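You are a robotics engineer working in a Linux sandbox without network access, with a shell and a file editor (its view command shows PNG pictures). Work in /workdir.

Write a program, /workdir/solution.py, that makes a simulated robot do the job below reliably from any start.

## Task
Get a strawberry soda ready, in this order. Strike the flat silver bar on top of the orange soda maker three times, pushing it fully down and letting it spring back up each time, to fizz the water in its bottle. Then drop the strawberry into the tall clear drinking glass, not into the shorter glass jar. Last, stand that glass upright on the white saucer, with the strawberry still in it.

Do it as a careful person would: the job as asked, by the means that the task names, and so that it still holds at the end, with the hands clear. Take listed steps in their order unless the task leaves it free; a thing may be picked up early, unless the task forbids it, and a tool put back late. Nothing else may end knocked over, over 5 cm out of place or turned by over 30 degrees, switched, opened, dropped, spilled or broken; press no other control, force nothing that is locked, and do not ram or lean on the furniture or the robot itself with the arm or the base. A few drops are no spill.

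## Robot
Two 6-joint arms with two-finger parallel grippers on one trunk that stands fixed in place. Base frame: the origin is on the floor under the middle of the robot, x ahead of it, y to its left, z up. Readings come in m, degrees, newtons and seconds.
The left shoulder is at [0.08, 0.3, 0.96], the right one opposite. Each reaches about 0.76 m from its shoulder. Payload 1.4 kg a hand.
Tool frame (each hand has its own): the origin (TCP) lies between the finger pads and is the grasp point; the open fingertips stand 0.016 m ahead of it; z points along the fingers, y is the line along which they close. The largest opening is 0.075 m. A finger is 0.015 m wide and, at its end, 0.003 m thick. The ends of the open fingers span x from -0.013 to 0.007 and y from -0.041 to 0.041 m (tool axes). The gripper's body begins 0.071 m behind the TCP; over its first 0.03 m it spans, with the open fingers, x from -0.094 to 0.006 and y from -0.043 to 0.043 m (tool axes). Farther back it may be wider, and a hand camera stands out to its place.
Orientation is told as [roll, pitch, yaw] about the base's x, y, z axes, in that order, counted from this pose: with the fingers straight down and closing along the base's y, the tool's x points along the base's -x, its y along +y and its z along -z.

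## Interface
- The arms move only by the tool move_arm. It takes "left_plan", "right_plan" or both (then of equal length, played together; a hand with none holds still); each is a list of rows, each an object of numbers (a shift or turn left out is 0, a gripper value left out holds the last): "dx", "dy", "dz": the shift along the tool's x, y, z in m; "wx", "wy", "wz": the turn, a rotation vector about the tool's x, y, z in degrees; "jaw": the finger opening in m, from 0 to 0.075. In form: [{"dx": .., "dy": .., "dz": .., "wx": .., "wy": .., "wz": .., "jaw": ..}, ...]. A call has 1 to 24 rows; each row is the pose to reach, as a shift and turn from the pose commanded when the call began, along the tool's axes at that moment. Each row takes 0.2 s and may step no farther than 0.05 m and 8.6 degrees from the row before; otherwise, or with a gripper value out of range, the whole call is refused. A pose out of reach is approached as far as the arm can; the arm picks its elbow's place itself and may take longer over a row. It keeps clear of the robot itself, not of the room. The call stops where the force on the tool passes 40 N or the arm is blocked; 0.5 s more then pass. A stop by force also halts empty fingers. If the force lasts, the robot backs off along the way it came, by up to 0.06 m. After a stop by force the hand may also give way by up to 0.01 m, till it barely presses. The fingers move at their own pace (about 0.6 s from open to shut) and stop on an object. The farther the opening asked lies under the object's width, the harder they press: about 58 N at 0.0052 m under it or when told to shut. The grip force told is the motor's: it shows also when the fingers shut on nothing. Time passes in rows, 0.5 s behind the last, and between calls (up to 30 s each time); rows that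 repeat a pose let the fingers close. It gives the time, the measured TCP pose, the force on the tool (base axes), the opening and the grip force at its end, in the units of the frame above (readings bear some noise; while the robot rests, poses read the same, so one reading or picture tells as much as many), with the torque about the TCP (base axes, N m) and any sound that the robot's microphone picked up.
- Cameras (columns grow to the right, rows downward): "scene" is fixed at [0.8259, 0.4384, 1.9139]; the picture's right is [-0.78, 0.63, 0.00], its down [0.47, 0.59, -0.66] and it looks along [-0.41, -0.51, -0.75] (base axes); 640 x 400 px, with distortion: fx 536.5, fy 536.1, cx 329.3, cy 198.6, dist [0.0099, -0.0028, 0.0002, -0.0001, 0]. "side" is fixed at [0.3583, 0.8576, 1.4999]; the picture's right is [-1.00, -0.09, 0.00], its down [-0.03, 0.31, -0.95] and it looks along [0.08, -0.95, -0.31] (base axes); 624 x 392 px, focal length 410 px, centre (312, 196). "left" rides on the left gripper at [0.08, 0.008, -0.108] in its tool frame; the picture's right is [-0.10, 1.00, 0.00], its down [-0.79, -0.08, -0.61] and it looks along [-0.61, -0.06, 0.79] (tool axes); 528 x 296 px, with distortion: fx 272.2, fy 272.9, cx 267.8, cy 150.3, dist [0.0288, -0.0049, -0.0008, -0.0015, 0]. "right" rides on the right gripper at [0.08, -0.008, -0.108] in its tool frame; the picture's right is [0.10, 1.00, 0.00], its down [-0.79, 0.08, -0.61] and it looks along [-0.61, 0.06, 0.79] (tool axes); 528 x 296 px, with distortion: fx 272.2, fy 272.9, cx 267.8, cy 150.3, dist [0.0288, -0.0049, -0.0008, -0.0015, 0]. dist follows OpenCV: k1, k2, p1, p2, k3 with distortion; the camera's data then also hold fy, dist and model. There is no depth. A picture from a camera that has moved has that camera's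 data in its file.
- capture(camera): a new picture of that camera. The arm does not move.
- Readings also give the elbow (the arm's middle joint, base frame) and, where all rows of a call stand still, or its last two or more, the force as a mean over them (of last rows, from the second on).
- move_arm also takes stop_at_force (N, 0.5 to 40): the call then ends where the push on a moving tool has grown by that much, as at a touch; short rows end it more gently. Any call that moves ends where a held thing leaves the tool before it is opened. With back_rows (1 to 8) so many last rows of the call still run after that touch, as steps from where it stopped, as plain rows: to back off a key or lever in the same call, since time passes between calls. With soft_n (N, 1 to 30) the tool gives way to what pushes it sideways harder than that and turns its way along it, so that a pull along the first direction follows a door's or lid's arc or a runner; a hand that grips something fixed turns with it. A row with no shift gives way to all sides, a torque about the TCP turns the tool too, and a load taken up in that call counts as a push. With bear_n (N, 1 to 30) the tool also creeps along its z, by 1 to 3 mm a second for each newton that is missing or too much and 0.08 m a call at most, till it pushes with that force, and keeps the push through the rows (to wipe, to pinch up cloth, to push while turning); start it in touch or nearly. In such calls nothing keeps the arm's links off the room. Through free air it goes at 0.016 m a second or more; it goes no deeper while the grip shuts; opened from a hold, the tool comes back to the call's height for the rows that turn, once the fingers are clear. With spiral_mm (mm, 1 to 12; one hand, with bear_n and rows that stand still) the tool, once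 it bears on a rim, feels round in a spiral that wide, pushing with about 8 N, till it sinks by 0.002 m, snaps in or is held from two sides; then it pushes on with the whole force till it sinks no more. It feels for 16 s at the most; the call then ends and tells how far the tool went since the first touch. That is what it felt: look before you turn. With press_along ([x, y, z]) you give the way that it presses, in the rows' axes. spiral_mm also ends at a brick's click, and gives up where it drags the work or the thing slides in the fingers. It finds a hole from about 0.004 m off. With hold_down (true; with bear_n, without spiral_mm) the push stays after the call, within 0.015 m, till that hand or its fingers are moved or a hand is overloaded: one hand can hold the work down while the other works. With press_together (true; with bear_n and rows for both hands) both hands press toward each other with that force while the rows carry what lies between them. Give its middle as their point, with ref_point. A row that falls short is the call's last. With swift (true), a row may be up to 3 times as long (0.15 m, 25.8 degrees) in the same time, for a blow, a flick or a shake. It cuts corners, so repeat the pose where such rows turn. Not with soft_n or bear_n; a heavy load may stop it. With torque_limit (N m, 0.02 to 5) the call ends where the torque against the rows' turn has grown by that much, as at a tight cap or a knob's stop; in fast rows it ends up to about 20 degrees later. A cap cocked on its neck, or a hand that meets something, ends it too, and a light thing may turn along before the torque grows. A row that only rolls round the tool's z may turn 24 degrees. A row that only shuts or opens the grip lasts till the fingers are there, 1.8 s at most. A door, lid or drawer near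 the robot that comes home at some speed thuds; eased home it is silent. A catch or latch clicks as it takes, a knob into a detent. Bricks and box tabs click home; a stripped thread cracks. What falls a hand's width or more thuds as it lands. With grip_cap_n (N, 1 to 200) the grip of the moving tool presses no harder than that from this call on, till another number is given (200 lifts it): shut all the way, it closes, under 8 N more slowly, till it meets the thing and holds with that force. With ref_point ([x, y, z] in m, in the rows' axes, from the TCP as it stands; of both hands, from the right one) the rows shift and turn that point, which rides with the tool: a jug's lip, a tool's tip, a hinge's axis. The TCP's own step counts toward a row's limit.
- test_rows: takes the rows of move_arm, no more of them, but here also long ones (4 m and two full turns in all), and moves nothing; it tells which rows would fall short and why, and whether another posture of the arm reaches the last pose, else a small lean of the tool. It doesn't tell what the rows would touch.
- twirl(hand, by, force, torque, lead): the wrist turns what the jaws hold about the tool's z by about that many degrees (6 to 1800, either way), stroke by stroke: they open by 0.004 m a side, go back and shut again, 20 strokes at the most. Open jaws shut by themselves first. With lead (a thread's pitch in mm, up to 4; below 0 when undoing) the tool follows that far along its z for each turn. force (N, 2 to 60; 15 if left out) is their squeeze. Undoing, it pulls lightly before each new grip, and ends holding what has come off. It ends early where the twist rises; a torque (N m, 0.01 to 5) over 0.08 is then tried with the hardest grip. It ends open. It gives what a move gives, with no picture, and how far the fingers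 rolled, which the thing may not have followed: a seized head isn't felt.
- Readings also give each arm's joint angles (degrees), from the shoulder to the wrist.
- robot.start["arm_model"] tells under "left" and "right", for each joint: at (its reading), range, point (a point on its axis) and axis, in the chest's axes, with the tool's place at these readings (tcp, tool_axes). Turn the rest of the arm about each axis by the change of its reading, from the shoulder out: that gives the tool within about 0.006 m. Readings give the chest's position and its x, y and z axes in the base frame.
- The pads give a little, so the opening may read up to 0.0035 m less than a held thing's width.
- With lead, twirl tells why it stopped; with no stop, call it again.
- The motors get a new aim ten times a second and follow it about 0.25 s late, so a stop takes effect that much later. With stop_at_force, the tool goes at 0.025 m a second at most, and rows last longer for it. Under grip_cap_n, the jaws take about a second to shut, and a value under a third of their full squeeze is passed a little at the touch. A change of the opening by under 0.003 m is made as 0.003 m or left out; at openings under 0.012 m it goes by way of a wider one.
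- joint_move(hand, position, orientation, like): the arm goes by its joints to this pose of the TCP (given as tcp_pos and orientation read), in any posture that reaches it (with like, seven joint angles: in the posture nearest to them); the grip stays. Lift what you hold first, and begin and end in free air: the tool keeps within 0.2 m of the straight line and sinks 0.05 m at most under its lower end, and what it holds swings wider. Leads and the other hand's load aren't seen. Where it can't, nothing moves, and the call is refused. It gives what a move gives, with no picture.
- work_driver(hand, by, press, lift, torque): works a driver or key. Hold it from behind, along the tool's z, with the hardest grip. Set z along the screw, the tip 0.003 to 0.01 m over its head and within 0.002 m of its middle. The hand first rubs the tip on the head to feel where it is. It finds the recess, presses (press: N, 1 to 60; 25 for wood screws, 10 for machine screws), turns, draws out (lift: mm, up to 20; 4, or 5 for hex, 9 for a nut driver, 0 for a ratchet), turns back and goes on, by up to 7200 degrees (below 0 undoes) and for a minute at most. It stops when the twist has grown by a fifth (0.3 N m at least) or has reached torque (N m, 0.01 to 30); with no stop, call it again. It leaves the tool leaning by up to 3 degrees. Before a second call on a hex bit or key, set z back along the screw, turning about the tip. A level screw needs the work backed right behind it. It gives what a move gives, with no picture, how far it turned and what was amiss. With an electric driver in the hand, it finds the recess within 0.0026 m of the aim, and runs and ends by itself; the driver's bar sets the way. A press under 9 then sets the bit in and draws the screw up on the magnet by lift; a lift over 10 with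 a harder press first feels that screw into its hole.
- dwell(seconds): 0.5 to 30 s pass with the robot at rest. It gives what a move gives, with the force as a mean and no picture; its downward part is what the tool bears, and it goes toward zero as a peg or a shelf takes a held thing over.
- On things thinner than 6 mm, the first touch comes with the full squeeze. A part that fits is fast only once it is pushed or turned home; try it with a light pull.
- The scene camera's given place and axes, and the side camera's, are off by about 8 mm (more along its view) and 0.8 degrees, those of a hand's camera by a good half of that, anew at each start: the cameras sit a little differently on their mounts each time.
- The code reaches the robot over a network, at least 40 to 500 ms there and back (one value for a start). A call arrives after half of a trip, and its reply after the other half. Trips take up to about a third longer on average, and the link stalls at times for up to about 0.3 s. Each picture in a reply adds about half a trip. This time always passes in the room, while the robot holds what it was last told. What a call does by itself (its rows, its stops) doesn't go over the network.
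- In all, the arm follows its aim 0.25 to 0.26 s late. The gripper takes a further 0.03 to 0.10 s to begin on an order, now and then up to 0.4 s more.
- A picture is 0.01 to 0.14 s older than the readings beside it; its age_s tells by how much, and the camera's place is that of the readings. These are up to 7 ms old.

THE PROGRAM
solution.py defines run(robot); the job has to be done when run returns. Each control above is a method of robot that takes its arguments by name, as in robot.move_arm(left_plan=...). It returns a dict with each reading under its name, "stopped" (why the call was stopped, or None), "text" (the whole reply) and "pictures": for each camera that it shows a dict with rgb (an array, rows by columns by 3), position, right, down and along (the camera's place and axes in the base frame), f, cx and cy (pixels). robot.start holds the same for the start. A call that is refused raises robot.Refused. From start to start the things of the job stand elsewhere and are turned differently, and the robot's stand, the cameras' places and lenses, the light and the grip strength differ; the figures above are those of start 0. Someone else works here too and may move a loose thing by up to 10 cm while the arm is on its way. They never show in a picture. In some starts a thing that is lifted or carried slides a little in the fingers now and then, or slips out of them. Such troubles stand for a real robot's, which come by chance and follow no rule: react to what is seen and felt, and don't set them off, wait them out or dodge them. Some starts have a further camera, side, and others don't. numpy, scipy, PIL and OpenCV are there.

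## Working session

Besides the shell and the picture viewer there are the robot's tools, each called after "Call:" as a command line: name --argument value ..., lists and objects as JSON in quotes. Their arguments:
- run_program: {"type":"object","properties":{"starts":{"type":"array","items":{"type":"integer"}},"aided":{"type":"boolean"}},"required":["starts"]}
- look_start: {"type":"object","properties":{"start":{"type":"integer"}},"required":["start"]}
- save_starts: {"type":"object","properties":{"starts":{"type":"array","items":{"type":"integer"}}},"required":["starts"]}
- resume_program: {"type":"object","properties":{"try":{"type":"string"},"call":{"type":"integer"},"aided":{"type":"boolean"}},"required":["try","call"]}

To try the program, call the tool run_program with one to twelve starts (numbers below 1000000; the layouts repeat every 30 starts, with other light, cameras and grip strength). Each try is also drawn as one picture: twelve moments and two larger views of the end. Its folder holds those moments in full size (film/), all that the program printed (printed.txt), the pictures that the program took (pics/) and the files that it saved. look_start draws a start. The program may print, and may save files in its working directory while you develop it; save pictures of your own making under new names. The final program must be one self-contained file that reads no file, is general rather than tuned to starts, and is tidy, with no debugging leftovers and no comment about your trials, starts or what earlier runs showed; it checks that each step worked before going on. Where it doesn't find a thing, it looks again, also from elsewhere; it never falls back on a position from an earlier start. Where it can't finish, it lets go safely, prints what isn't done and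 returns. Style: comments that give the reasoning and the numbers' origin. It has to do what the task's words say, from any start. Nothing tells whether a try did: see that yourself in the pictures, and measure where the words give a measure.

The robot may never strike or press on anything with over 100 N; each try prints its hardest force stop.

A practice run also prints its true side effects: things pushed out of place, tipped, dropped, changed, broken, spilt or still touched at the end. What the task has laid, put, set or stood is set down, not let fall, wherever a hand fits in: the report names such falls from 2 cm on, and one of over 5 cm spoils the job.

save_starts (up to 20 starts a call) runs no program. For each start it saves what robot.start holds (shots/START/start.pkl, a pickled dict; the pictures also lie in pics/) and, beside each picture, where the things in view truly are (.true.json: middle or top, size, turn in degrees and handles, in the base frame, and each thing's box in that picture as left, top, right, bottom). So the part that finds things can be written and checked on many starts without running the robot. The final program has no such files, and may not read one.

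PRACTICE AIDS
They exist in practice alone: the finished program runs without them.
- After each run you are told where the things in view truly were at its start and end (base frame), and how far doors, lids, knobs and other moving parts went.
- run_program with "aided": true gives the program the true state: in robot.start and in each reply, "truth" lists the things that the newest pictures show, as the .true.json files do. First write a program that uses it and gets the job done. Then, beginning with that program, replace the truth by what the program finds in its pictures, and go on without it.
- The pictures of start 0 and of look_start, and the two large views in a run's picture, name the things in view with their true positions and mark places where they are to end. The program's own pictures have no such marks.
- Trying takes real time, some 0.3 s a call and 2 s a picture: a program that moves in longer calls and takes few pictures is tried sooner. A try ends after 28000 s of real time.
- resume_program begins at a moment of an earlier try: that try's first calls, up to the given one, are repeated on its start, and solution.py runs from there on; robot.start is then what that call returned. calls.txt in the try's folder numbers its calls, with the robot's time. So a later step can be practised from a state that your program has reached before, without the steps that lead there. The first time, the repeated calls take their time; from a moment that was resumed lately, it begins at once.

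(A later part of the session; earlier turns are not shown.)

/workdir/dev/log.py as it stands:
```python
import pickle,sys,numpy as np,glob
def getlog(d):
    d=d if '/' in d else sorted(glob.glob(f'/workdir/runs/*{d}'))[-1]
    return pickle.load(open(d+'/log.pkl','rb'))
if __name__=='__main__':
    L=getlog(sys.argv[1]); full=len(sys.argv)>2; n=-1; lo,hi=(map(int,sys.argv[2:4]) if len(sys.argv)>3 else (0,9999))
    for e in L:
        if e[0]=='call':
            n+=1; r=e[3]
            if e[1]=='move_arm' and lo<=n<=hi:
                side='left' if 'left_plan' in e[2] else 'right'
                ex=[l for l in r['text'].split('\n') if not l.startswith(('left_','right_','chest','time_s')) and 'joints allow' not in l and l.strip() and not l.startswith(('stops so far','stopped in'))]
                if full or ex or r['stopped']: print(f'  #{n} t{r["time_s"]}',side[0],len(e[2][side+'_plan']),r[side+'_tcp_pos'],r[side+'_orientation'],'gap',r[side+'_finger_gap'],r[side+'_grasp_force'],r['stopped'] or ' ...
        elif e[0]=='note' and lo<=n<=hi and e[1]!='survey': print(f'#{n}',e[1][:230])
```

```bash
cd /workdir/dev; python3 log.py 095_start36 45 87
```

```text
  #45 t78.8 l 5 [0.6108, 0.2374, 1.1918] [-0.3, -63.4, -6.2] gap 0.0499 0.0  
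#46 soda maker [[[0.7420, 0.2320, 0.8290], 0.7400, 1.0000]] true [0.766, 0.22, 1.245]
#46 beyond 0.0080
  #47 t80.7 l 4 [0.6381, 0.2317, 1.2194] [-4.3, -88.0, -2.4] gap 0.0199 0.1  
  #48 t81.7 l 2 [0.6602, 0.2298, 1.2535] [-179.6, -79.9, 172.8] gap 0.0199 0.1  
  #49 t82.8 l 2 [0.7111, 0.2216, 1.2591] [-179.6, -78.7, 172.7] gap 0.0199 0.1  
  #50 t83.5 l 1 [0.7136, 0.2204, 1.2441] [-179.4, -79.0, 172.5] gap 0.0199 0.0  
#50 up [0.0024, -0.0006, -0.0043] lever 0.1000
  #51 t85.2 l 3 [0.7144, 0.2206, 1.2417] [-178.8, -70.9, 172.0] gap 0.0199 0.0 stopped in row 3 (left hand): the arm was blocked (hand on something outside); the commanded pose is now the measured one ['heard: click']
#51 strike 100.0000 [0.0032, -0.0004, -0.0067] lever 1.6000
  #52 t86.1 l 2 [0.7122, 0.2209, 1.2481] [-178.0, -82.9, 171.2] gap 0.0199 0.2  
  #53 t87.1 l 2 [0.6682, 0.2276, 1.2334] [-179.0, -81.7, 172.5] gap 0.0199 0.0  
  #54 t88.1 l 2 [0.7046, 0.222, 1.2575] [-179.1, -81.7, 172.5] gap 0.0199 0.0  
  #55 t88.8 l 1 [0.7106, 0.2208, 1.2476] [-179.0, -82.0, 172.5] gap 0.0199 0.1  
#55 up [-0.0006, -0.0002, -0.0008] lever -0.0000
  #56 t90.5 l 3 [0.7137, 0.2206, 1.2402] [-178.2, -72.2, 171.7] gap 0.0199 0.0 stopped in row 3 (left hand): the arm was blocked (hand on something outside); the commanded pose is now the measured one ['heard: click']
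#56 strike 100.0000 [0.0025, -0.0004, -0.0082] lever 2.0000
  #57 t91.2 l 1 [0.7124, 0.2219, 1.2496] [-177.8, -82.5, 171.4] gap 0.0199 0.1  
  #58 t92.2 l 2 [0.6685, 0.2277, 1.2351] [-177.8, -81.9, 171.4] gap 0.0199 0.1  
  #59 t93.2 l 2 [0.7008, 0.2242, 1.2507] [-177.3, -83.3, 171.5] gap 0.0203 0.3  
  #60 t93.9 l 1 [0.7103, 0.224, 1.2549] [-177.8, -82.3, 172.3] gap 0.0203 0.2  
#60 up [-0.0009, 0.003, 0.0065] lever -0.0000
  #61 t95.2 l 3 [0.7155, 0.2237, 1.2139] [179.2, -81.5, 175.4] gap 0.0199 0.0 stopped in row 3 (left hand): the force on the tool passed its limit at 40 N (the readings are from after the stop); the commanded pose is now the measured one ['heard: click']
#61 strike 100.0000 [0.0043, 0.0027, -0.0345] lever -0.0000
  #62 t96.3 l 1 [0.7246, 0.2231, 1.2222] [178.1, -84.1, 176.1] gap 0.0203 0.7  
  #63 t97.4 l 3 [0.6632, 0.2315, 1.2237] [175.0, -86.2, 178.9] gap 0.0203 0.9  
  #64 t100.5 l 12 [0.4666, 0.2578, 1.2679] [-4.1, -74.5, -0.1] gap 0.0199 0.1 stopped in row 12 (left hand): the arm was blocked (hand on something outside); the commanded pose is now the measured one ['left hand out of reach, approached as far as the arm can: row 12 (row 12: joint 4 at its end (1 is at the shoulder); short by 0.01 m and 2.0 degrees)']
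#64 SETBACK stopped in row 12 (left hand): the arm was blocked (hand on something outside); the commanded pose is now the measured one
  #65 t102.6 l 7 [0.4304, 0.2604, 1.2674] [-3.6, -74.2, -2.3] gap 0.0199 0.0 stopped in row 7 (left hand): the arm was blocked (hand on something outside); the commanded pose is now the measured one ['heard: thud']
#65 SETBACK stopped in row 7 (left hand): the arm was blocked (hand on something outside); the commanded pose is now the measured one
  #66 t104.7 l 7 [0.4265, 0.2602, 1.2671] [-3.2, -74.6, -3.1] gap 0.0199 0.1 stopped in row 7 (left hand): the arm was blocked (hand on something outside); the commanded pose is now the measured one 
#66 SETBACK stopped in row 7 (left hand): the arm was blocked (hand on something outside); the commanded pose is now the measured one
  #67 t106.9 l 7 [0.4231, 0.26, 1.2675] [-2.7, -74.8, -3.4] gap 0.0199 0.1 stopped in row 7 (left hand): the arm was blocked (hand on something outside); the commanded pose is now the measured one 
#67 SETBACK stopped in row 7 (left hand): the arm was blocked (hand on something outside); the commanded pose is now the measured one
  #68 t109.0 l 7 [0.4218, 0.2607, 1.2682] [-2.6, -74.7, -3.3] gap 0.0199 0.1 stopped in row 7 (left hand): the arm was blocked (hand on something outside); the commanded pose is now the measured one 
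#68 SETBACK stopped in row 7 (left hand): the arm was blocked (hand on something outside); the commanded pose is now the measured one
  #69 t111.2 l 7 [0.4222, 0.2609, 1.2675] [-2.5, -74.6, -3.2] gap 0.0199 0.2 stopped in row 7 (left hand): the arm was blocked (hand on something outside); the commanded pose is now the measured one 
#69 SETBACK stopped in row 7 (left hand): the arm was blocked (hand on something outside); the commanded pose is now the measured one
  #70 t113.3 l 7 [0.4143, 0.2607, 1.2679] [-2.4, -73.8, -3.5] gap 0.0199 0.1 stopped in row 7 (left hand): the arm was blocked (hand on something outside); the commanded pose is now the measured one 
#70 SETBACK stopped in row 7 (left hand): the arm was blocked (hand on something outside); the commanded pose is now the measured one
  #71 t115.5 l 7 [0.4149, 0.2602, 1.2666] [-2.2, -73.6, -3.6] gap 0.0199 0.1 stopped in row 7 (left hand): the arm was blocked (hand on something outside); the commanded pose is now the measured one 
#71 SETBACK stopped in row 7 (left hand): the arm was blocked (hand on something outside); the commanded pose is now the measured one
  #72 t117.7 l 7 [0.4127, 0.2603, 1.2675] [-1.9, -73.6, -3.9] gap 0.0199 0.1 stopped in row 7 (left hand): the arm was blocked (hand on something outside); the commanded pose is now the measured one 
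#72 SETBACK stopped in row 7 (left hand): the arm was blocked (hand on something outside); the commanded pose is now the measured one
  #73 t119.9 l 7 [0.413, 0.2606, 1.2674] [-1.2, -73.6, -4.9] gap 0.0199 0.1 stopped in row 7 (left hand): the arm was blocked (hand on something outside); the commanded pose is now the measured one 
#73 SETBACK stopped in row 7 (left hand): the arm was blocked (hand on something outside); the commanded pose is now the measured one
  #74 t122.1 l 7 [0.4122, 0.2605, 1.2674] [-1.4, -73.8, -4.6] gap 0.0199 0.0 stopped in row 7 (left hand): the arm was blocked (hand on something outside); the commanded pose is now the measured one 
#74 SETBACK stopped in row 7 (left hand): the arm was blocked (hand on something outside); the commanded pose is now the measured one
  #75 t124.3 l 7 [0.4161, 0.2612, 1.2673] [-0.8, -73.9, -5.2] gap 0.0199 0.0 stopped in row 7 (left hand): the arm was blocked (hand on something outside); the commanded pose is now the measured one 
#75 SETBACK stopped in row 7 (left hand): the arm was blocked (hand on something outside); the commanded pose is now the measured one
  #76 t126.5 l 7 [0.4164, 0.2614, 1.2682] [-0.7, -74.3, -5.5] gap 0.0199 0.4 stopped in row 7 (left hand): the arm was blocked (hand on something outside); the commanded pose is now the measured one 
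#76 SETBACK stopped in row 7 (left hand): the arm was blocked (hand on something outside); the commanded pose is now the measured one
  #77 t128.6 l 7 [0.4183, 0.2615, 1.2674] [-0.2, -74.2, -6.0] gap 0.0199 0.0 stopped in row 7 (left hand): the arm was blocked (hand on something outside); the commanded pose is now the measured one 
#77 SETBACK stopped in row 7 (left hand): the arm was blocked (hand on something outside); the commanded pose is now the measured one
  #78 t130.8 l 7 [0.4192, 0.2616, 1.2683] [-0.5, -74.5, -5.6] gap 0.0199 0.6 stopped in row 7 (left hand): the arm was blocked (hand on something outside); the commanded pose is now the measured one 
#78 SETBACK stopped in row 7 (left hand): the arm was blocked (hand on something outside); the commanded pose is now the measured one
  #79 t133.0 l 7 [0.4134, 0.2617, 1.2689] [-1.2, -73.9, -4.8] gap 0.0199 0.2 stopped in row 7 (left hand): the arm was blocked (hand on something outside); the commanded pose is now the measured one 
#79 SETBACK stopped in row 7 (left hand): the arm was blocked (hand on something outside); the commanded pose is now the measured one
  #80 t135.2 l 7 [0.4097, 0.2614, 1.2675] [-1.7, -73.2, -4.3] gap 0.0199 0.0 stopped in row 7 (left hand): the arm was blocked (hand on something outside); the commanded pose is now the measured one 
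#80 SETBACK stopped in row 7 (left hand): the arm was blocked (hand on something outside); the commanded pose is now the measured one
  #81 t137.4 l 7 [0.41, 0.2614, 1.2672] [-1.7, -73.4, -4.3] gap 0.0199 0.0 stopped in row 7 (left hand): the arm was blocked (hand on something outside); the commanded pose is now the measured one 
#81 SETBACK stopped in row 7 (left hand): the arm was blocked (hand on something outside); the commanded pose is now the measured one
  #82 t139.6 l 7 [0.4138, 0.2618, 1.268] [-1.4, -73.6, -4.7] gap 0.0199 0.1 stopped in row 7 (left hand): the arm was blocked (hand on something outside); the commanded pose is now the measured one 
#82 SETBACK stopped in row 7 (left hand): the arm was blocked (hand on something outside); the commanded pose is now the measured one
  #83 t141.8 l 7 [0.4103, 0.2616, 1.2673] [-1.9, -73.3, -4.5] gap 0.0199 0.1 stopped in row 7 (left hand): the arm was blocked (hand on something outside); the commanded pose is now the measured one 
#83 SETBACK stopped in row 7 (left hand): the arm was blocked (hand on something outside); the commanded pose is now the measured one
  #84 t144.0 l 7 [0.4106, 0.2607, 1.2678] [-2.1, -73.5, -4.3] gap 0.0199 0.1 stopped in row 7 (left hand): the arm was blocked (hand on something outside); the commanded pose is now the measured one 
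#84 SETBACK stopped in row 7 (left hand): the arm was blocked (hand on something outside); the commanded pose is now the measured one
  #85 t146.2 l 7 [0.4115, 0.2611, 1.2675] [-1.4, -73.5, -4.8] gap 0.0199 0.4 stopped in row 7 (left hand): the arm was blocked (hand on something outside); the commanded pose is now the measured one 
#85 SETBACK stopped in row 7 (left hand): the arm was blocked (hand on something outside); the commanded pose is now the measured one
  #86 t148.4 l 7 [0.4164, 0.2609, 1.2684] [-0.8, -74.1, -5.2] gap 0.0199 0.1 stopped in row 7 (left hand): the arm was blocked (hand on something outside); the commanded pose is now the measured one 
#86 SETBACK stopped in row 7 (left hand): the arm was blocked (hand on something outside); the commanded pose is now the measured one
  #87 t150.6 l 7 [0.4158, 0.2617, 1.268] [-1.1, -73.8, -4.8] gap 0.0199 0.0 stopped in row 7 (left hand): the arm was blocked (hand on something outside); the commanded pose is now the measured one 
#87 SETBACK stopped in row 7 (left hand): the arm was blocked (hand on something outside); the commanded pose is now the measured one
```

View /workdir/runs/095_start36/film.png

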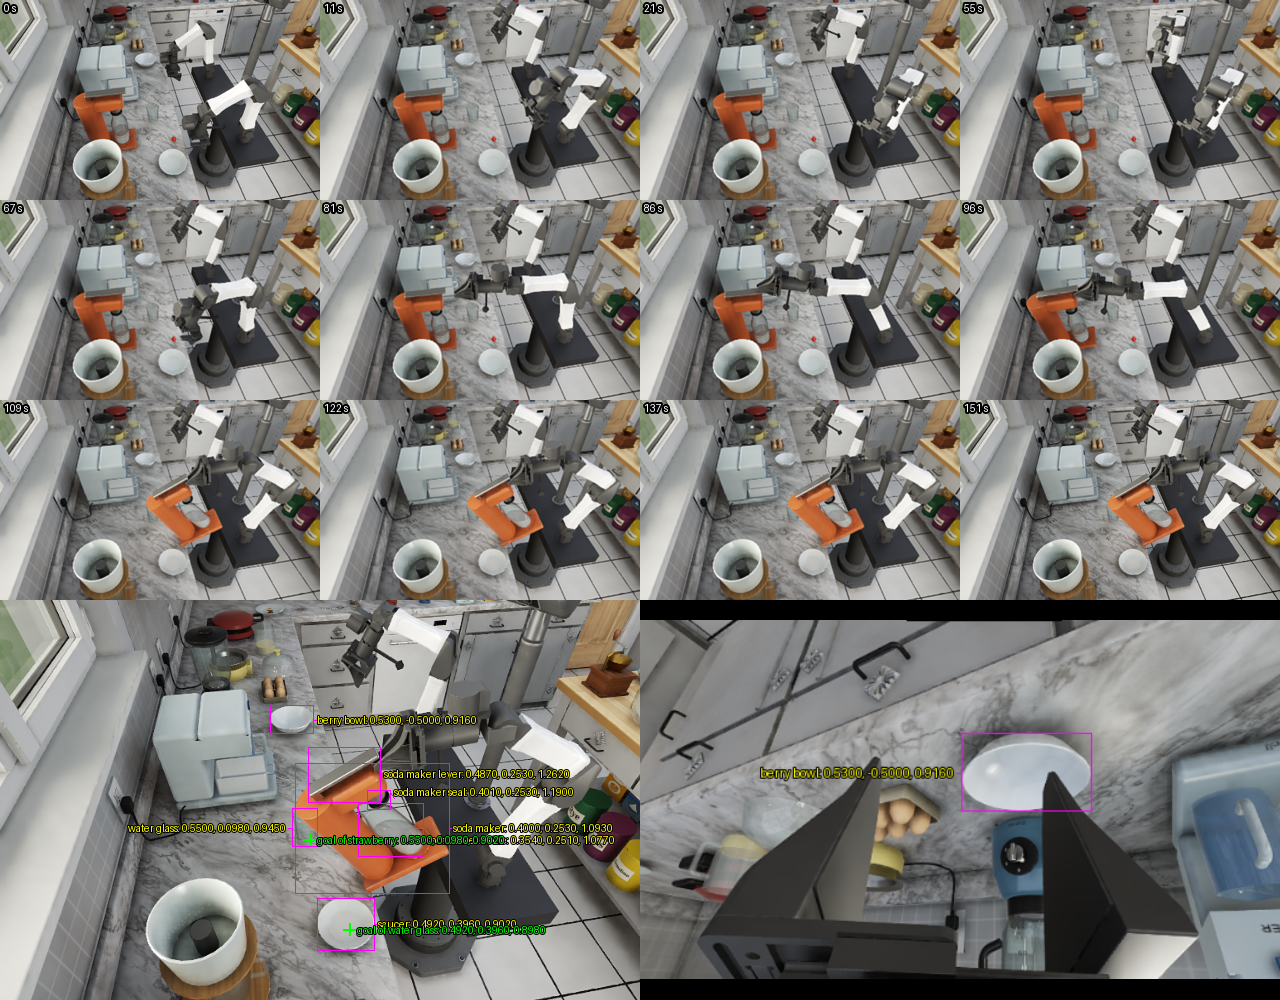

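```bash
cd /workdir/dev; wc -l p*.py; cat p3_arm.py
```

```text
   48 p0_head.py
  110 p1_vis.py
  282 p2_find.py
  264 p3_arm.py
  645 p4_job.py
 1349 total


# ---------------------------------------------------------------------------------------------
# The arms. A hand's pose is (place of the TCP, tool axes as columns).
# ---------------------------------------------------------------------------------------------

FINGERS_DOWN = np.diag([-1.0, 1.0, -1.0])
CAMERA_AT = np.array([0.08, 0.0, -0.108])  # tool frame
TRAVEL_HEIGHT = 1.055                      # of the TCP: the fingertips pass 0.04 over the glass
WIDE_OPEN = 0.075

# From the robot's arm_model: first axis to shoulder, upper arm, forearm (set off from the elbow's
# zero by BEND), the link between the wrist's pitch and yaw, and that yaw axis in the tool frame.
SHOULDER, UPPER_ARM, FOREARM, BEND, WRIST_LINK = 0.02, 0.264, 0.2522, np.radians(13.76), 0.074
WRIST_AT = np.array([-0.0438, 0.0, -0.1664])
# Joint ranges, less room for the corrections that come on top of a plan. The elbow's least angle
# keeps the arm from being stretched straight.
JOINTS_LOW = np.radians([-100, -70, 35, -83, -75, -108])
JOINTS_HIGH = np.radians([100, 105, 163, 83, 75, 108])

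# One finger as the hand's camera sees it: (x, y beyond its inner face, z) in the tool frame.
FINGER_INNER = np.array([(-0.004, 0.0004, 0.016), (-0.013, -0.0012, 0.0), (-0.024, -0.0004, -0.0125),
                         (-0.035, 0.0012, -0.025), (-0.06, 0.0016, -0.04)])
FINGER_OUTER = np.array([(0.004, 0.0046, 0.015), (0.0045, 0.0066, 0.0), (0.005, 0.0122, -0.02),
                         (0.006, 0.0198, -0.04)])
FINGER_TIP = np.array([(0.003, 0.0, 0.016), (0.003, 0.003, 0.016)])
FINGER_ROOT = np.array([(x, y, -0.06) for x in (0.007, -0.08) for y in (0.0, 0.026)])


def toward(heading):
    return np.array([np.cos(np.radians(heading)), np.sin(np.radians(heading)), 0.0])


def attitude(heading, tilt):
    """Tool axes with a level grip, the fingers raised by `tilt` degrees from down toward `heading`."""
    return Rotation.from_euler("ZY", [heading, -tilt], degrees=True).as_matrix() @ FINGERS_DOWN


def heading_and_tilt(axes):
    heading = np.degrees(np.arctan2(-axes[0, 1], axes[1, 1]))
    return heading, np.degrees(np.arctan2(axes[:, 2] @ toward(heading), -axes[2, 2]))


def turn_between(axes, other):
    """The rotation vector from one set of axes to another, in the former."""
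    return Rotation.from_matrix(axes.T @ other).as_rotvec()


def straight(start, end, pace):
    """Poses on a straight line, at most `pace` apart and turning 190 degrees for each m of it."""
    turn = turn_between(start[1], end[1])
    count = int(np.ceil(max(np.linalg.norm(end[0] - start[0]), 0.3 * np.linalg.norm(turn), 1e-6) / pace))
    return [(start[0] + part * (end[0] - start[0]), start[1] @ Rotation.from_rotvec(part * turn).as_matrix())
            for part in np.arange(1, count + 1) / count]


def along(corners, count):
    """Evenly spaced points of a broken line."""
    way = np.r_[0, np.cumsum(np.linalg.norm(np.diff(corners, axis=0), axis=1))]
    return np.stack([np.interp(np.linspace(0, way[-1], count), way, column) for column in corners.T], 1)


def on_fingers(points, gap):
    """Points of the one finger, placed on each of the two."""
    return [(points + [0, gap / 2, 0]) * [1, hand, 1] for hand in (1, -1)]


def hand_points(gap):
    """Points all over the hand, in the tool frame: fingers, body and wrist, camera on its stalk."""
    finger = np.vstack([along(FINGER_INNER, 9), along(FINGER_OUTER, 7), FINGER_ROOT])
    body = list(itertools.product(np.linspace(-0.094, 0.006, 6), np.linspace(-0.05, 0.05, 5), (-0.071, -0.1, -0.14)))
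    stalk = along(np.array([(0.0, 0.0, -0.12), CAMERA_AT]), 5)
    return np.vstack([*on_fingers(finger, gap), body, stalk, block(CAMERA_AT - 0.02, CAMERA_AT + 0.02, 0.01)])


class Setback(Exception):
    """This attempt has failed; the step starts again from a fresh look."""


class Arm:
    """One arm. Its joints are soft, so it keeps apart what it was told (aim) and where it is."""

    def __init__(self, robot, side):
        self.robot, self.side, self.base = robot, side, BASES[side]
        self.outward = 1 if side == "left" else -1
        self.mount_error = np.zeros(3)  # where the camera sits, less where it is said to; tool frame
        self.load = None                # the name of what it holds
        self.read(robot.start)
        self.aim = self.place, self.axes

    def read(self, reply):
        self.place = np.array(reply[self.side + "_tcp_pos"], float)
        self.axes = Rotation.from_euler("xyz", reply[self.side + "_orientation"], degrees=True).as_matrix() @ FINGERS_DOWN
        self.gap, self.squeeze = reply[self.side + "_finger_gap"], reply[self.side + "_grasp_force"]

    # Geometry

    def heading_to(self, place):
        return np.degrees(np.arctan2(place[1] - self.base[1], place[0] - self.base[0]))

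    def joints(self, place, axes):
        """Joint angles for a pose, elbow up. Beyond reach, those of the stretched arm."""
        wrist, fingers = place + axes @ WRIST_AT - self.base, axes[:, 2]
        out = unit(flat(wrist))
        across = np.cross(UP, out)
        pitch = np.arctan2(fingers @ out, fingers[2]) % (2 * np.pi)
        link = np.sin(pitch) * out + np.cos(pitch) * UP
        ahead, above = wrist @ out - WRIST_LINK * np.sin(pitch) - SHOULDER, wrist[2] - WRIST_LINK * np.cos(pitch)
        elbow = np.arccos(np.clip((ahead ** 2 + above ** 2 - UPPER_ARM ** 2 - FOREARM ** 2)
                                  / (2 * UPPER_ARM * FOREARM), -1, 1))
        shoulder = np.arctan2(ahead, above) - np.arctan2(FOREARM * np.sin(elbow), UPPER_ARM + FOREARM * np.cos(elbow))
        yaw = np.arcsin(np.clip(fingers @ across, -1, 1))
        unrolled = across * np.cos(yaw) - link * np.sin(yaw)
        roll = np.arctan2(np.cross(unrolled, axes[:, 1]) @ fingers, unrolled @ axes[:, 1])
        return np.array([np.arctan2(out[1], out[0]), shoulder, elbow + BEND, pitch - shoulder - elbow - BEND, yaw, roll])

    def pose_at(self, joints):
        swing, shoulder, elbow, wrist, yaw, roll = joints
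        out = toward(np.degrees(swing))
        upper, fore, link = (np.sin(angle) * out + np.cos(angle) * UP
                             for angle in (shoulder, shoulder + elbow - BEND, shoulder + elbow + wrist))
        fingers = link * np.cos(yaw) + np.cross(UP, out) * np.sin(yaw)
        unrolled = np.cross(UP, out) * np.cos(yaw) - link * np.sin(yaw)
        closing = unrolled * np.cos(roll) + np.cross(fingers, unrolled) * np.sin(roll)
        axes = np.stack([np.cross(closing, fingers), closing, fingers], 1)
        return self.base + SHOULDER * out + UPPER_ARM * upper + FOREARM * fore + WRIST_LINK * link - axes @ WRIST_AT, axes

    def reaches(self, place, axes):
        joints = self.joints(place, axes)
        return bool(np.all((JOINTS_LOW < joints) & (joints < JOINTS_HIGH)))

    def steepest(self, place, heading, least_tilt):
        """The pose here with the least tilt that is in reach (raised fingers reach farther), or None."""
        poses = ((place, attitude(heading, tilt)) for tilt in np.arange(least_tilt, 121, 5))
        return next((pose for pose in poses if self.reaches(*pose)), None)

    def over(self, place, axes):
        """The pose at travelling height straight above this one, or None."""
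        heading, tilt = heading_and_tilt(axes)
        return (self.steepest(flat(place) + TRAVEL_HEIGHT * UP, heading, tilt)
                or self.steepest(flat(place) + TRAVEL_HEIGHT * UP, self.heading_to(place), 20))

    def drawn_in(self, heading):
        """A pose from which the arm can swing round clear of all that stands on the counter."""
        return self.base + 0.25 * toward(heading) + 0.15 * UP, attitude(heading, 25)

    # Moving

    def follow(self, poses, jaw=None, **options):
        """Aim at the poses in turn, and give the last reply. Only a blow may end in a stop."""
        for first in range(0, len(poses), 24):
            batch, (origin, axes) = poses[first:first + 24], self.aim
            rows = [dict(zip(("dx", "dy", "dz", "wx", "wy", "wz"),
                             map(float, [*axes.T @ (place - origin), *np.degrees(turn_between(axes, turned))])),
                         **({} if jaw is None else {"jaw": float(jaw)})) for place, turned in batch]
            reply = self.robot.move_arm(**{self.side + "_plan": rows}, **options)
            self.read(reply)
            # After a stop, or a row that fell short, the robot aims at where the hand has got to.
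            cut_short = reply["stopped"] or "out of reach" in reply["text"]
            self.aim = (self.place, self.axes) if cut_short else batch[-1]
            # Fingers that have lost their load shut further or go slack (they then read 0.3 N at most).
            if self.load and (self.gap < self.held_gap - 0.01 or self.squeeze < 0.5):
                lost, self.load = self.load, None
                raise Setback(f"the {lost} slipped out of the fingers")
            if reply["stopped"] and not options.get("swift"):
                raise Setback(reply["stopped"])
        return reply

    def hang_free(self):
        """In free air a hand rests within 0.008 and 0.025 rad of its aim; any more is our error since a stop."""
        turn = Rotation.from_rotvec(np.clip(turn_between(self.axes, self.aim[1]), -0.025, 0.025))
        self.aim = self.place + np.clip(self.aim[0] - self.place, -0.008, 0.008), self.axes @ turn.as_matrix()

    def line(self, place, axes, pace=0.03, **options):
        return self.follow(straight(self.aim, (place, axes), pace), **options)

    def swing(self, place, axes, pace=0.04, **options):
        """Go by even turns of the joints: unlike a straight line, that never leaves the arm's reach."""
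        start, end = self.joints(*self.aim), self.joints(place, axes)
        for count in itertools.count(1):
            poses = [self.aim] + [self.pose_at(joints) for joints in np.linspace(start, end, count + 1)[1:]]
            if all(len(straight(a, b, pace)) == 1 for a, b in zip(poses, poses[1:])):
                return self.follow(poses[1:], **options)

    def glide(self, place, axes, **options):
        """Go straight, which keeps the height and stays over the counter, if all the way is in reach."""
        in_reach = all(self.reaches(*pose) for pose in straight(self.aim, (place, axes), 0.03))
        return (self.line if in_reach else self.swing)(place, axes, **options)

    def shift(self, place, axes=None, pace=0.02, **options):
        """Move the aim by what the hand lacks to this pose, which makes up for its sag."""
        turned = self.aim[1] if axes is None else axes @ self.axes.T @ self.aim[1]
        return self.line(self.aim[0] + place - self.place, turned, pace, **options)

    def settle(self, place, axes=None, within=0.002):
        """Shift till the hand is there. Friction swallows small moves, but a turn back may go twice too far."""
        lack = np.zeros(3)
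        for _ in range(6):
            before, lack = lack, place - self.place
            if np.linalg.norm(lack) > within:
                self.shift(self.place + (lack / 2 if lack @ before < 0 else lack), axes)

    def grip(self, name, force, least, most):
        """Shut the fingers on a thing whose width is between `least` and `most`."""
        self.follow([self.aim], 0.0, grip_cap_n=force)
        note(name, 'gap', self.gap)  #DEV
        if not least < self.gap < most:
            raise Setback(f"the fingers missed the {name}")
        self.load, self.held_gap = name, self.gap

    def pinch(self, name, force, least, most):
        """Take a soft thing lightly, whose width is between `least` and `most`.

        The fingers move by 0.003 or not at all, whatever the cap on their force. When they rest on a
        thing with 0.001 yet to go, such a step crushes it. So they are aimed less than that under the
        width that it may still have, each closing starts from afar, and a hold gets no new order.
        """
        afar = self.gap
        for attempt in range(20):
            with contextlib.suppress(Setback):  # a grip this light may be reported as lost while it holds
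                self.follow([self.aim], most - 0.0008, grip_cap_n=force)
            note(name, 'gap', most - 0.0008, self.gap, self.squeeze)  #DEV
            if self.squeeze > 2:
                self.load, self.held_gap = name, self.gap
                return
            most = min(most, self.gap + 0.0003 * self.squeeze)  # thing and pads give 0.0003 for each N
            self.release(afar - 0.001 * (attempt % 3))          # the next steps then end elsewhere
            if most < least:
                break
        raise Setback(f"the fingers missed the {name}")

    def release(self, jaw):
        self.load = None
        self.follow([self.aim], jaw)

    # Seeing

    def snapshot(self):
        return self.robot.capture(camera=self.side)["pictures"][self.side], self.place, self.axes, self.gap

    def view(self, picture, place, axes, gap):
        picture = {**picture, "position": picture["position"] + axes @ self.mount_error}
        view = View(picture, doubt=0.055)  # the hand is turned 2 to 6 degrees off its reading
        for finger in on_fingers(np.vstack([FINGER_INNER, FINGER_OUTER, FINGER_ROOT]), gap):
            view.hide(place + finger @ axes.T)
        return view

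    def look(self):
        return self.view(*self.snapshot())

    def calibrate(self, snapshots):
        """Find where the camera sits on the hand, from the edges of the dark fingers."""
        views = [(View(picture), *rest) for picture, *rest in snapshots]
        edges = ((along(FINGER_INNER, 16), (0, 1, 0)), (along(FINGER_OUTER, 20), (0, -1, 0)),
                 (along(FINGER_TIP, 3), (0, 0, -1)))

        def score(errors, width):
            steps = [view.step("light", view.edge(place + (points - errors[:, None]) @ axes.T,
                                                  axes @ (np.array(inward) * [1, hand, 1])), width)
                     for view, place, axes, gap in views for curve, inward in edges
                     for hand, points in zip((1, -1), on_fingers(curve, gap))]
            return np.tanh(-np.nan_to_num(np.hstack(steps)) / 0.8).mean(1)

        self.mount_error = refine(score, [np.zeros(3)], [0.006] * 3, [8, 4, 2, 1.5])[0]
```

```bash
cd /workdir/dev; sed -n 1,330p p4_job.py
```

```text
# ---------------------------------------------------------------------------------------------
# The job
# ---------------------------------------------------------------------------------------------

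class Unfinished(Exception):
    """The job can't be taken further."""


MAKER, BERRY, GLASS, SAUCER = "soda maker", "strawberry", "glass", "saucer"
FINDERS = {MAKER: find_makers, BERRY: find_berries, GLASS: find_glasses, SAUCER: find_saucers}
ENOUGH = {MAKER: 0.55, BERRY: 0.5, GLASS: 0.37, SAUCER: 0.4}  # the least scores that count as seen
SIZES = {GLASS: (GLASS_RADIUS, GLASS_HEIGHT), SAUCER: (SAUCER_RADIUS, SAUCER_HEIGHT)}
COUNTER_MIDDLE = np.array([0.5, 0.0, COUNTER])
NUDGED = 0.14  # how far from its last place a thing is sought: someone's 0.1 m, and our own error

BERRY_JAW = 0.049                           # leaves 0.011 a side
BERRY_PAD = np.array([-0.001, 0.0, 0.008])  # the spot of the pads that takes the berry; tool frame
BERRY_WAIST = 0.013                         # its height then, which leaves the tips 0.004 off the counter
GLASS_WAIST = 0.062  # over the glass's centre of weight, and the gripper's body clears the rim by 0.012
CARRY_LIFT = SAUCER_HEIGHT + 0.015  # clears the saucer, yet a glass that slides right down is still held


@dataclass
class Hold:
    """How the glass sits in the hand."""
    foot: np.ndarray     # its foot, in the tool frame
    tilt: float          # the hand's tilt that keeps it upright
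    berry: float = None  # how high over the foot the top of the berry in it was first seen
    slid: float = 0.0
    setbacks: int = 0

    def pose(self, place, heading):
        """The hand's pose that has the glass upright with its foot at this place."""
        axes = attitude(heading, self.tilt)
        return place - axes @ self.foot, axes

    def watch(self, arm):
        """Follow the glass as it slides. That hardly shows on the glass, but well on the berry in it."""
        view, foot = arm.look(), arm.place + arm.axes @ self.foot
        ray = over_berry(view)
        level = view.eye[2] + apart(view.eye, foot) * ray[2] / np.linalg.norm(flat(ray)) - foot[2]
        if self.berry is None:
            self.berry = level
        self.foot = self.foot + (level - self.berry) * UP @ arm.axes
        note('watch', level - self.berry, self.foot, arm.gap, view=view, found=[])  #DEV
        self.slid += self.berry - level
        # Held near its rim, the glass hangs askew by up to 12 degrees; so it is put down and gripped anew.
        if self.slid > 0.01:
            self.slid = 0.0
            raise Setback("the glass has slid in the fingers")


class Job:
    def __init__(self, robot):
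        self.robot = robot
        self.arms = [Arm(robot, side) for side in BASES]
        self.working = None  # the arm that is out; the other is parked
        self.places = {}     # where each thing was last seen
        self.sought = set(FINDERS)  # the things that are yet to be found, or found again
        self.leads = {}      # where the last survey puts those
        self.surveys = 0
        self.swerve = 0      # degrees by which the hand heads off the straight way to a thing
        self.strikes = 0
        self.misses = []     # the headings from which the berry, as it lies now, has been missed
        self.handled = False  # whether the fingers have been at the berry
        self.berry_in = False
        self.at_glass = False  # whether the working hand's fingers are at or round the glass
        self.hold = None

    # Getting about

    def rise(self, arm):
        for _ in range(2):
            if arm.place[2] < TRAVEL_HEIGHT - 0.025:
                arm.line(*(arm.over(arm.place, arm.axes) or arm.drawn_in(arm.heading_to(arm.place))))
            arm.hang_free()

    def park(self):
        arm = self.working
        self.rise(arm)
        arm.swing(*arm.drawn_in(arm.heading_to(arm.place)))
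        arm.swing(*arm.drawn_in(35 * arm.outward))
        self.working = None

    def travel(self, arm, place, axes, jaw=WIDE_OPEN):
        """Take a hand to a pose at travelling height or above."""
        if self.working not in (None, arm):
            self.park()
        self.working = arm
        self.rise(arm)
        here, there = arm.heading_to(arm.place), arm.heading_to(place)
        if max(arm.place[2], place[2]) > TRAVEL_HEIGHT + 0.1:  # to or from the bar
            arm.swing(*arm.drawn_in(here))
            arm.swing(*arm.drawn_in(there))
        arm.glide(place, axes, jaw=None if arm.load else jaw)

    def nearest(self, place):
        return min(self.arms, key=lambda arm: apart(arm.base, place))

    def clearance(self, arm, poses, gap, foot, *others):
        """The least room between the hand at these poses and the appliances, its own arm or these things.

        The counter is taken to be level with the foot that the poses aim at, as that errs with them.
        """
        maker = self.places[MAKER]
        # Upright cylinders, as (place, radius, height over the counter): the soda maker's plate, bottle
        # and column, its neighbours in the row of appliances, and the arm's own post.
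        around = [(maker + [-0.05, 0, 0], 0.095, 0.02), (maker + [-0.05, 0, 0], 0.055, 0.365),
                  (maker + [0.06, 0, 0], 0.06, 0.365), (maker + [0, 0.35, 0], 0.15, 0.365),
                  (maker + [0, -0.35, 0], 0.15, 0.365), (arm.base, 0.05, 0.35)]
        around += [(self.places[name], *SIZES[name]) for name in others]
        points = np.vstack([place + hand_points(gap) @ axes.T for place, axes in poses])
        return min(np.maximum(apart(points, place) - radius, points[:, 2] - foot[2] - height).min()
                   for place, radius, height in around)

    def free_spots(self, *others):
        """Places clear of these things and as far out as glass and saucer, from the middle outward."""
        ahead = (self.places[GLASS][0] + self.places[SAUCER][0]) / 2
        spots = (np.array([ahead, aside, COUNTER]) for aside in sorted(np.arange(-0.3, 0.31, 0.02), key=abs))
        return [spot for spot in spots if all(apart(spot, self.places[name]) > 0.13 for name in others)]

    # Looking

    def survey(self):
        """Sweep the counter with each hand's camera, and list where the things may be."""
        views = []
        for arm in self.arms:
            snapshots = []
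            for heading in ((10, -20, -45), (25, -5, -33))[self.surveys % 2]:
                self.travel(arm, *arm.drawn_in(heading * arm.outward))
                snapshots.append(arm.snapshot())
            # Each pose of the arms hides another part of the counter from the fixed cameras.
            views += [View(self.robot.capture(camera=camera)["pictures"][camera])
                      for camera in ("scene", "side") if camera in self.robot.start["pictures"]]
            if not self.surveys:
                arm.calibrate(snapshots)
            views += [arm.view(*snapshot) for snapshot in snapshots]
        self.surveys += 1
        for view in views: note('survey', view=view, found=[])  #DEV
        for name in self.sought:
            seen = [sighting for view in views for sighting in FINDERS[name](view, COUNTER_MIDDLE, 0.6)
                    if sighting.score > ENOUGH[name] and self.may_be(name, view, sighting)]
            self.leads[name] = self.agree(seen, ENOUGH[name])
        note('leads', self.leads)  #DEV

    def in_front(self, name, place):
        """Loose things stand before the row of appliances, whose jugs and bottles look much like the glass."""
        return name == MAKER or MAKER in self.sought or place[0] < self.places[MAKER][0] - 0.12

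    def may_be(self, name, view, sighting):
        """Rule out look-alikes. A glass that is seen again where it just was needn't be told from the jar."""
        return self.in_front(name, sighting.place) and not (name == GLASS and name in self.sought
                                                            and is_jar(view, sighting))

    @staticmethod
    def agree(sightings, enough):
        """Places that the sightings point to, those with the most support first."""
        places = np.array([sighting.place for sighting in sightings]).reshape(-1, 3)
        weights = np.array([max(sighting.score - enough, 0) ** 2 for sighting in sightings])
        close = apart(places[:, None], places[None]) < 0.06
        leads = []
        while weights.any() and len(leads) < 3:
            members = close[np.argmax(close @ weights)]
            leads.append(flat(np.average(places, 0, weights * members)) + COUNTER * UP)
            weights[members] = 0
        return leads

    def vantage(self, arm, name, place):
        """A pose whose camera has the thing whole in view, between and just under the fingertips."""
        heading = arm.heading_to(place) + self.swerve
        if name == MAKER:
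            return arm.steepest(place + BAR_END - 0.24 * toward(heading) - 0.04 * UP, heading, 50) or arm.drawn_in(heading)
        middle, off_fingers = (GLASS_HEIGHT / 2, 24 if arm.load else 28) if name == GLASS else (0.015, 23)
        for tilt in range(15, 56, 5):
            axes = attitude(heading, tilt)
            camera = axes @ CAMERA_AT
            back = (TRAVEL_HEIGHT + camera[2] - COUNTER - middle) * np.tan(np.radians(tilt + off_fingers))
            pose = flat(place - camera) - back * toward(heading) + TRAVEL_HEIGHT * UP, axes
            if arm.reaches(*pose):
                return pose
        return arm.drawn_in(heading)

    def spot(self, view, name, near, reach=NUDGED):
        """The thing in this picture, or None. Its place is kept."""
        found = [sighting for sighting in FINDERS[name](view, near, reach) if self.may_be(name, view, sighting)]
        note(name, [(s.place.round(3).tolist(), round(s.score, 2), round(s.share, 2)) for s in found[:2]], view=view, found=found)  #DEV
        found = rescue(view, name, near, reach, found)  #DEV
        if not found or found[0].score < ENOUGH[name] * max(found[0].share, 0.45):
            # What lies behind a clear or white thing may hide it, so the next look is from elsewhere.
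            self.swerve = {0: 20, 20: -20, -20: 0}[self.swerve]
            return None
        self.places[name] = found[0].place
        self.sought.discard(name)
        return found[0]

    def expect(self, view, name, near, within):
        """The thing, which has to be where the move that is under way was planned for."""
        seen = self.spot(view, name, near)
        if not seen or apart(seen.place, near) > within:
            raise Setback(f"the {name} isn't where it was")
        return seen

    def guesses(self, name):
        """Where to look for a thing: at its last place, then where one survey after another points."""
        last = self.places.get(name)
        if last is not None:
            yield last
            yield last - 0.08 * unit(flat(last - self.nearest(last).base))  # it may lie under the hand
        for _ in range(2):
            self.sought.add(name)
            if name not in self.leads:
                self.survey()
            for lead in self.leads.pop(name):
                self.sought.add(name)
                if self.in_front(name, lead):
                    yield lead

    def inspect(self, name, arm=None):
        """Go and see the thing from close by. Gives its sighting and the view."""
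        for guess in self.guesses(name):
            for _ in range(3):
                looker = arm or self.nearest(guess)
                self.travel(looker, *self.vantage(looker, name, guess))
                view = looker.look()
                seen = self.spot(view, name, guess)
                if not seen:
                    break
                if apart(seen.place, guess) < 0.035:
                    return seen, view
                guess = seen.place
        raise Unfinished(f"the {name} is nowhere to be seen")

    def get_ready(self):
        for arm in self.arms:
            # The hands may hang in front of the counter's edge, so first straight up.
            arm.line(flat(arm.place) - [0.005, 0, 0] + max(arm.place[2], 1.01) * UP, attitude(0, 5))
            self.working = arm
            self.park()
        for name in (MAKER, SAUCER, BERRY, GLASS):
            self.inspect(name)
        return True

    # Fizzing

    def fizz(self):
        maker, _ = self.inspect(MAKER)
        arm, heading = self.working, self.working.heading_to(maker.point(BAR_END))
        # A second look from just before the bar, where the hand's wrong tilt hardly matters.
        before = arm.steepest(maker.point(BAR_END) - 0.1 * toward(heading) - 0.015 * UP, heading, 65)
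        if before is None:
            raise Unfinished("the bar is out of reach")
        arm.swing(*before, jaw=0.05)
        bar = self.expect(arm.look(), MAKER, maker.place, 0.06).point(BAR_END)
        # The fingers point a little up, so that their flat undersides meet the bar at its very end.
        # They start 0.048 over it, for which the sagging arm is aimed 0.01 higher, and they
        # overlap it by 0.034, or by less if the arm is too short.
        for beyond in (0.008, 0.002, -0.004):
            raised = arm.steepest(bar + beyond * toward(heading) + 0.058 * UP, heading, 100)
            if raised and heading_and_tilt(raised[1])[1] < 118:
                break
        if raised is None:
            raise Unfinished("the bar is out of reach")
        note('beyond', beyond)  #DEV
        # Nearly shut, so that the bar can't pass between them.
        arm.swing(bar - 0.07 * toward(heading) + 0.033 * UP, attitude(heading, 90), jaw=0.02)
        try:
            while self.strikes < 3:
                self.strike(arm, raised[0] - 0.01 * UP, raised[1])
        finally:
            arm.line(arm.place - 0.08 * toward(heading), attitude(heading, 90))
        return True

    def strike(self, arm, place, axes):
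        """One blow, from this pose down to the bar's stop and up again."""
        heading, tilt = heading_and_tilt(axes)
        arm.hang_free()
        # Coming in from before the bar makes sure that it has been free to spring right up.
        arm.line(place - 0.05 * toward(heading), axes)
        arm.shift(place, pace=0.03)
        arm.settle(place, within=0.008)
        note('up', arm.place - place, 'lever', lever())  #DEV
        # The bar clicks halfway, and stops 0.02 down, where it needs some 5 N. The soft arm gives that
        # only when held back by up to 0.07, while it yields backward and its wrist by 12 degrees.
        # So it is aimed 0.08 past the stop, and it is no mishap if it then calls itself blocked.
        # Three rows make 0.22 m/s; with two, the hand meets the stop with over 40 N.
        down = arm.aim[0] - 0.13 * UP + 0.012 * toward(heading), attitude(heading, tilt - 12)
        replies = [arm.follow(straight(arm.aim, down, 0.055), swift=True)]
        note('strike', tilt, arm.place - place, 'lever', lever())  #DEV
        if arm.place[2] < place[2] - 0.095:
            raise Setback("the fingers went past the bar")
        if not replies[0]["stopped"] and arm.place[2] < down[0][2] + 0.078:
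            replies.append(arm.follow([(flat(down[0]) + (arm.place[2] - 0.088) * UP, down[1])], swift=True))
            note('deeper', arm.place - place, 'lever', lever())  #DEV
        clicked = any("click" in reply["text"] for reply in replies)
        self.strikes += clicked
        arm.line(place + 0.01 * UP, axes, pace=0.045)
        if not clicked:
            raise Setback("the bar didn't click")

    # The strawberry

    def plan_berry_grip(self, arms, berry):
        """The best (arm, gripping pose, pose just before it) that keeps the hand off the other things."""
        others = [GLASS, SAUCER] if apart(berry, self.places[SAUCER]) > SAUCER_RADIUS else [GLASS]
        best, least = None, np.inf
        # Tilted by over 45 degrees, the hand's camera would be down on the counter.
        for arm, swerve, tilt in itertools.product(arms, range(-105, 106, 15), range(0, 46, 5)):
            heading = arm.heading_to(berry) + swerve
            axes = attitude(heading, tilt)
            grip = berry + BERRY_WAIST * UP - axes @ BERRY_PAD, axes
            before = grip[0] - 0.04 * axes[:, 2], axes
            cost = (abs(swerve) / 90 + abs(tilt - 20) / 30 + 5 * max(apart(arm.base, self.places[GLASS]) - 0.5, 0)
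                    + sum(1.5 * max(np.cos(np.radians(2 * (heading - miss))), 0) for miss in self.misses))
            if cost > least or not (arm.reaches(*grip) and arm.reaches(*before) and arm.over(*before)):
                continue
            way = [grip, *straight(grip, before, 0.02), *straight(before, arm.over(*before), 0.03)]
            room = self.clearance(arm, way, BERRY_JAW, berry, *others)
            cost += 100 * max(0.025 - room, 0)
            if room > 0.002 and cost < least:
                best, least = (arm, grip, before), cost
        return best

    @staticmethod
    def straddle(arm, goal, sag):
        """Lower the open fingers round the berry, and end with their tips just clear of the counter."""
        # Straight down for the last bit, as tips that meet the counter while going forward wedge.
        arm.settle(goal + 0.012 * UP, within=0.003)
        # In free air the aim sinks up to 0.007 more than the hand does; beyond that, the tips have touched.
```

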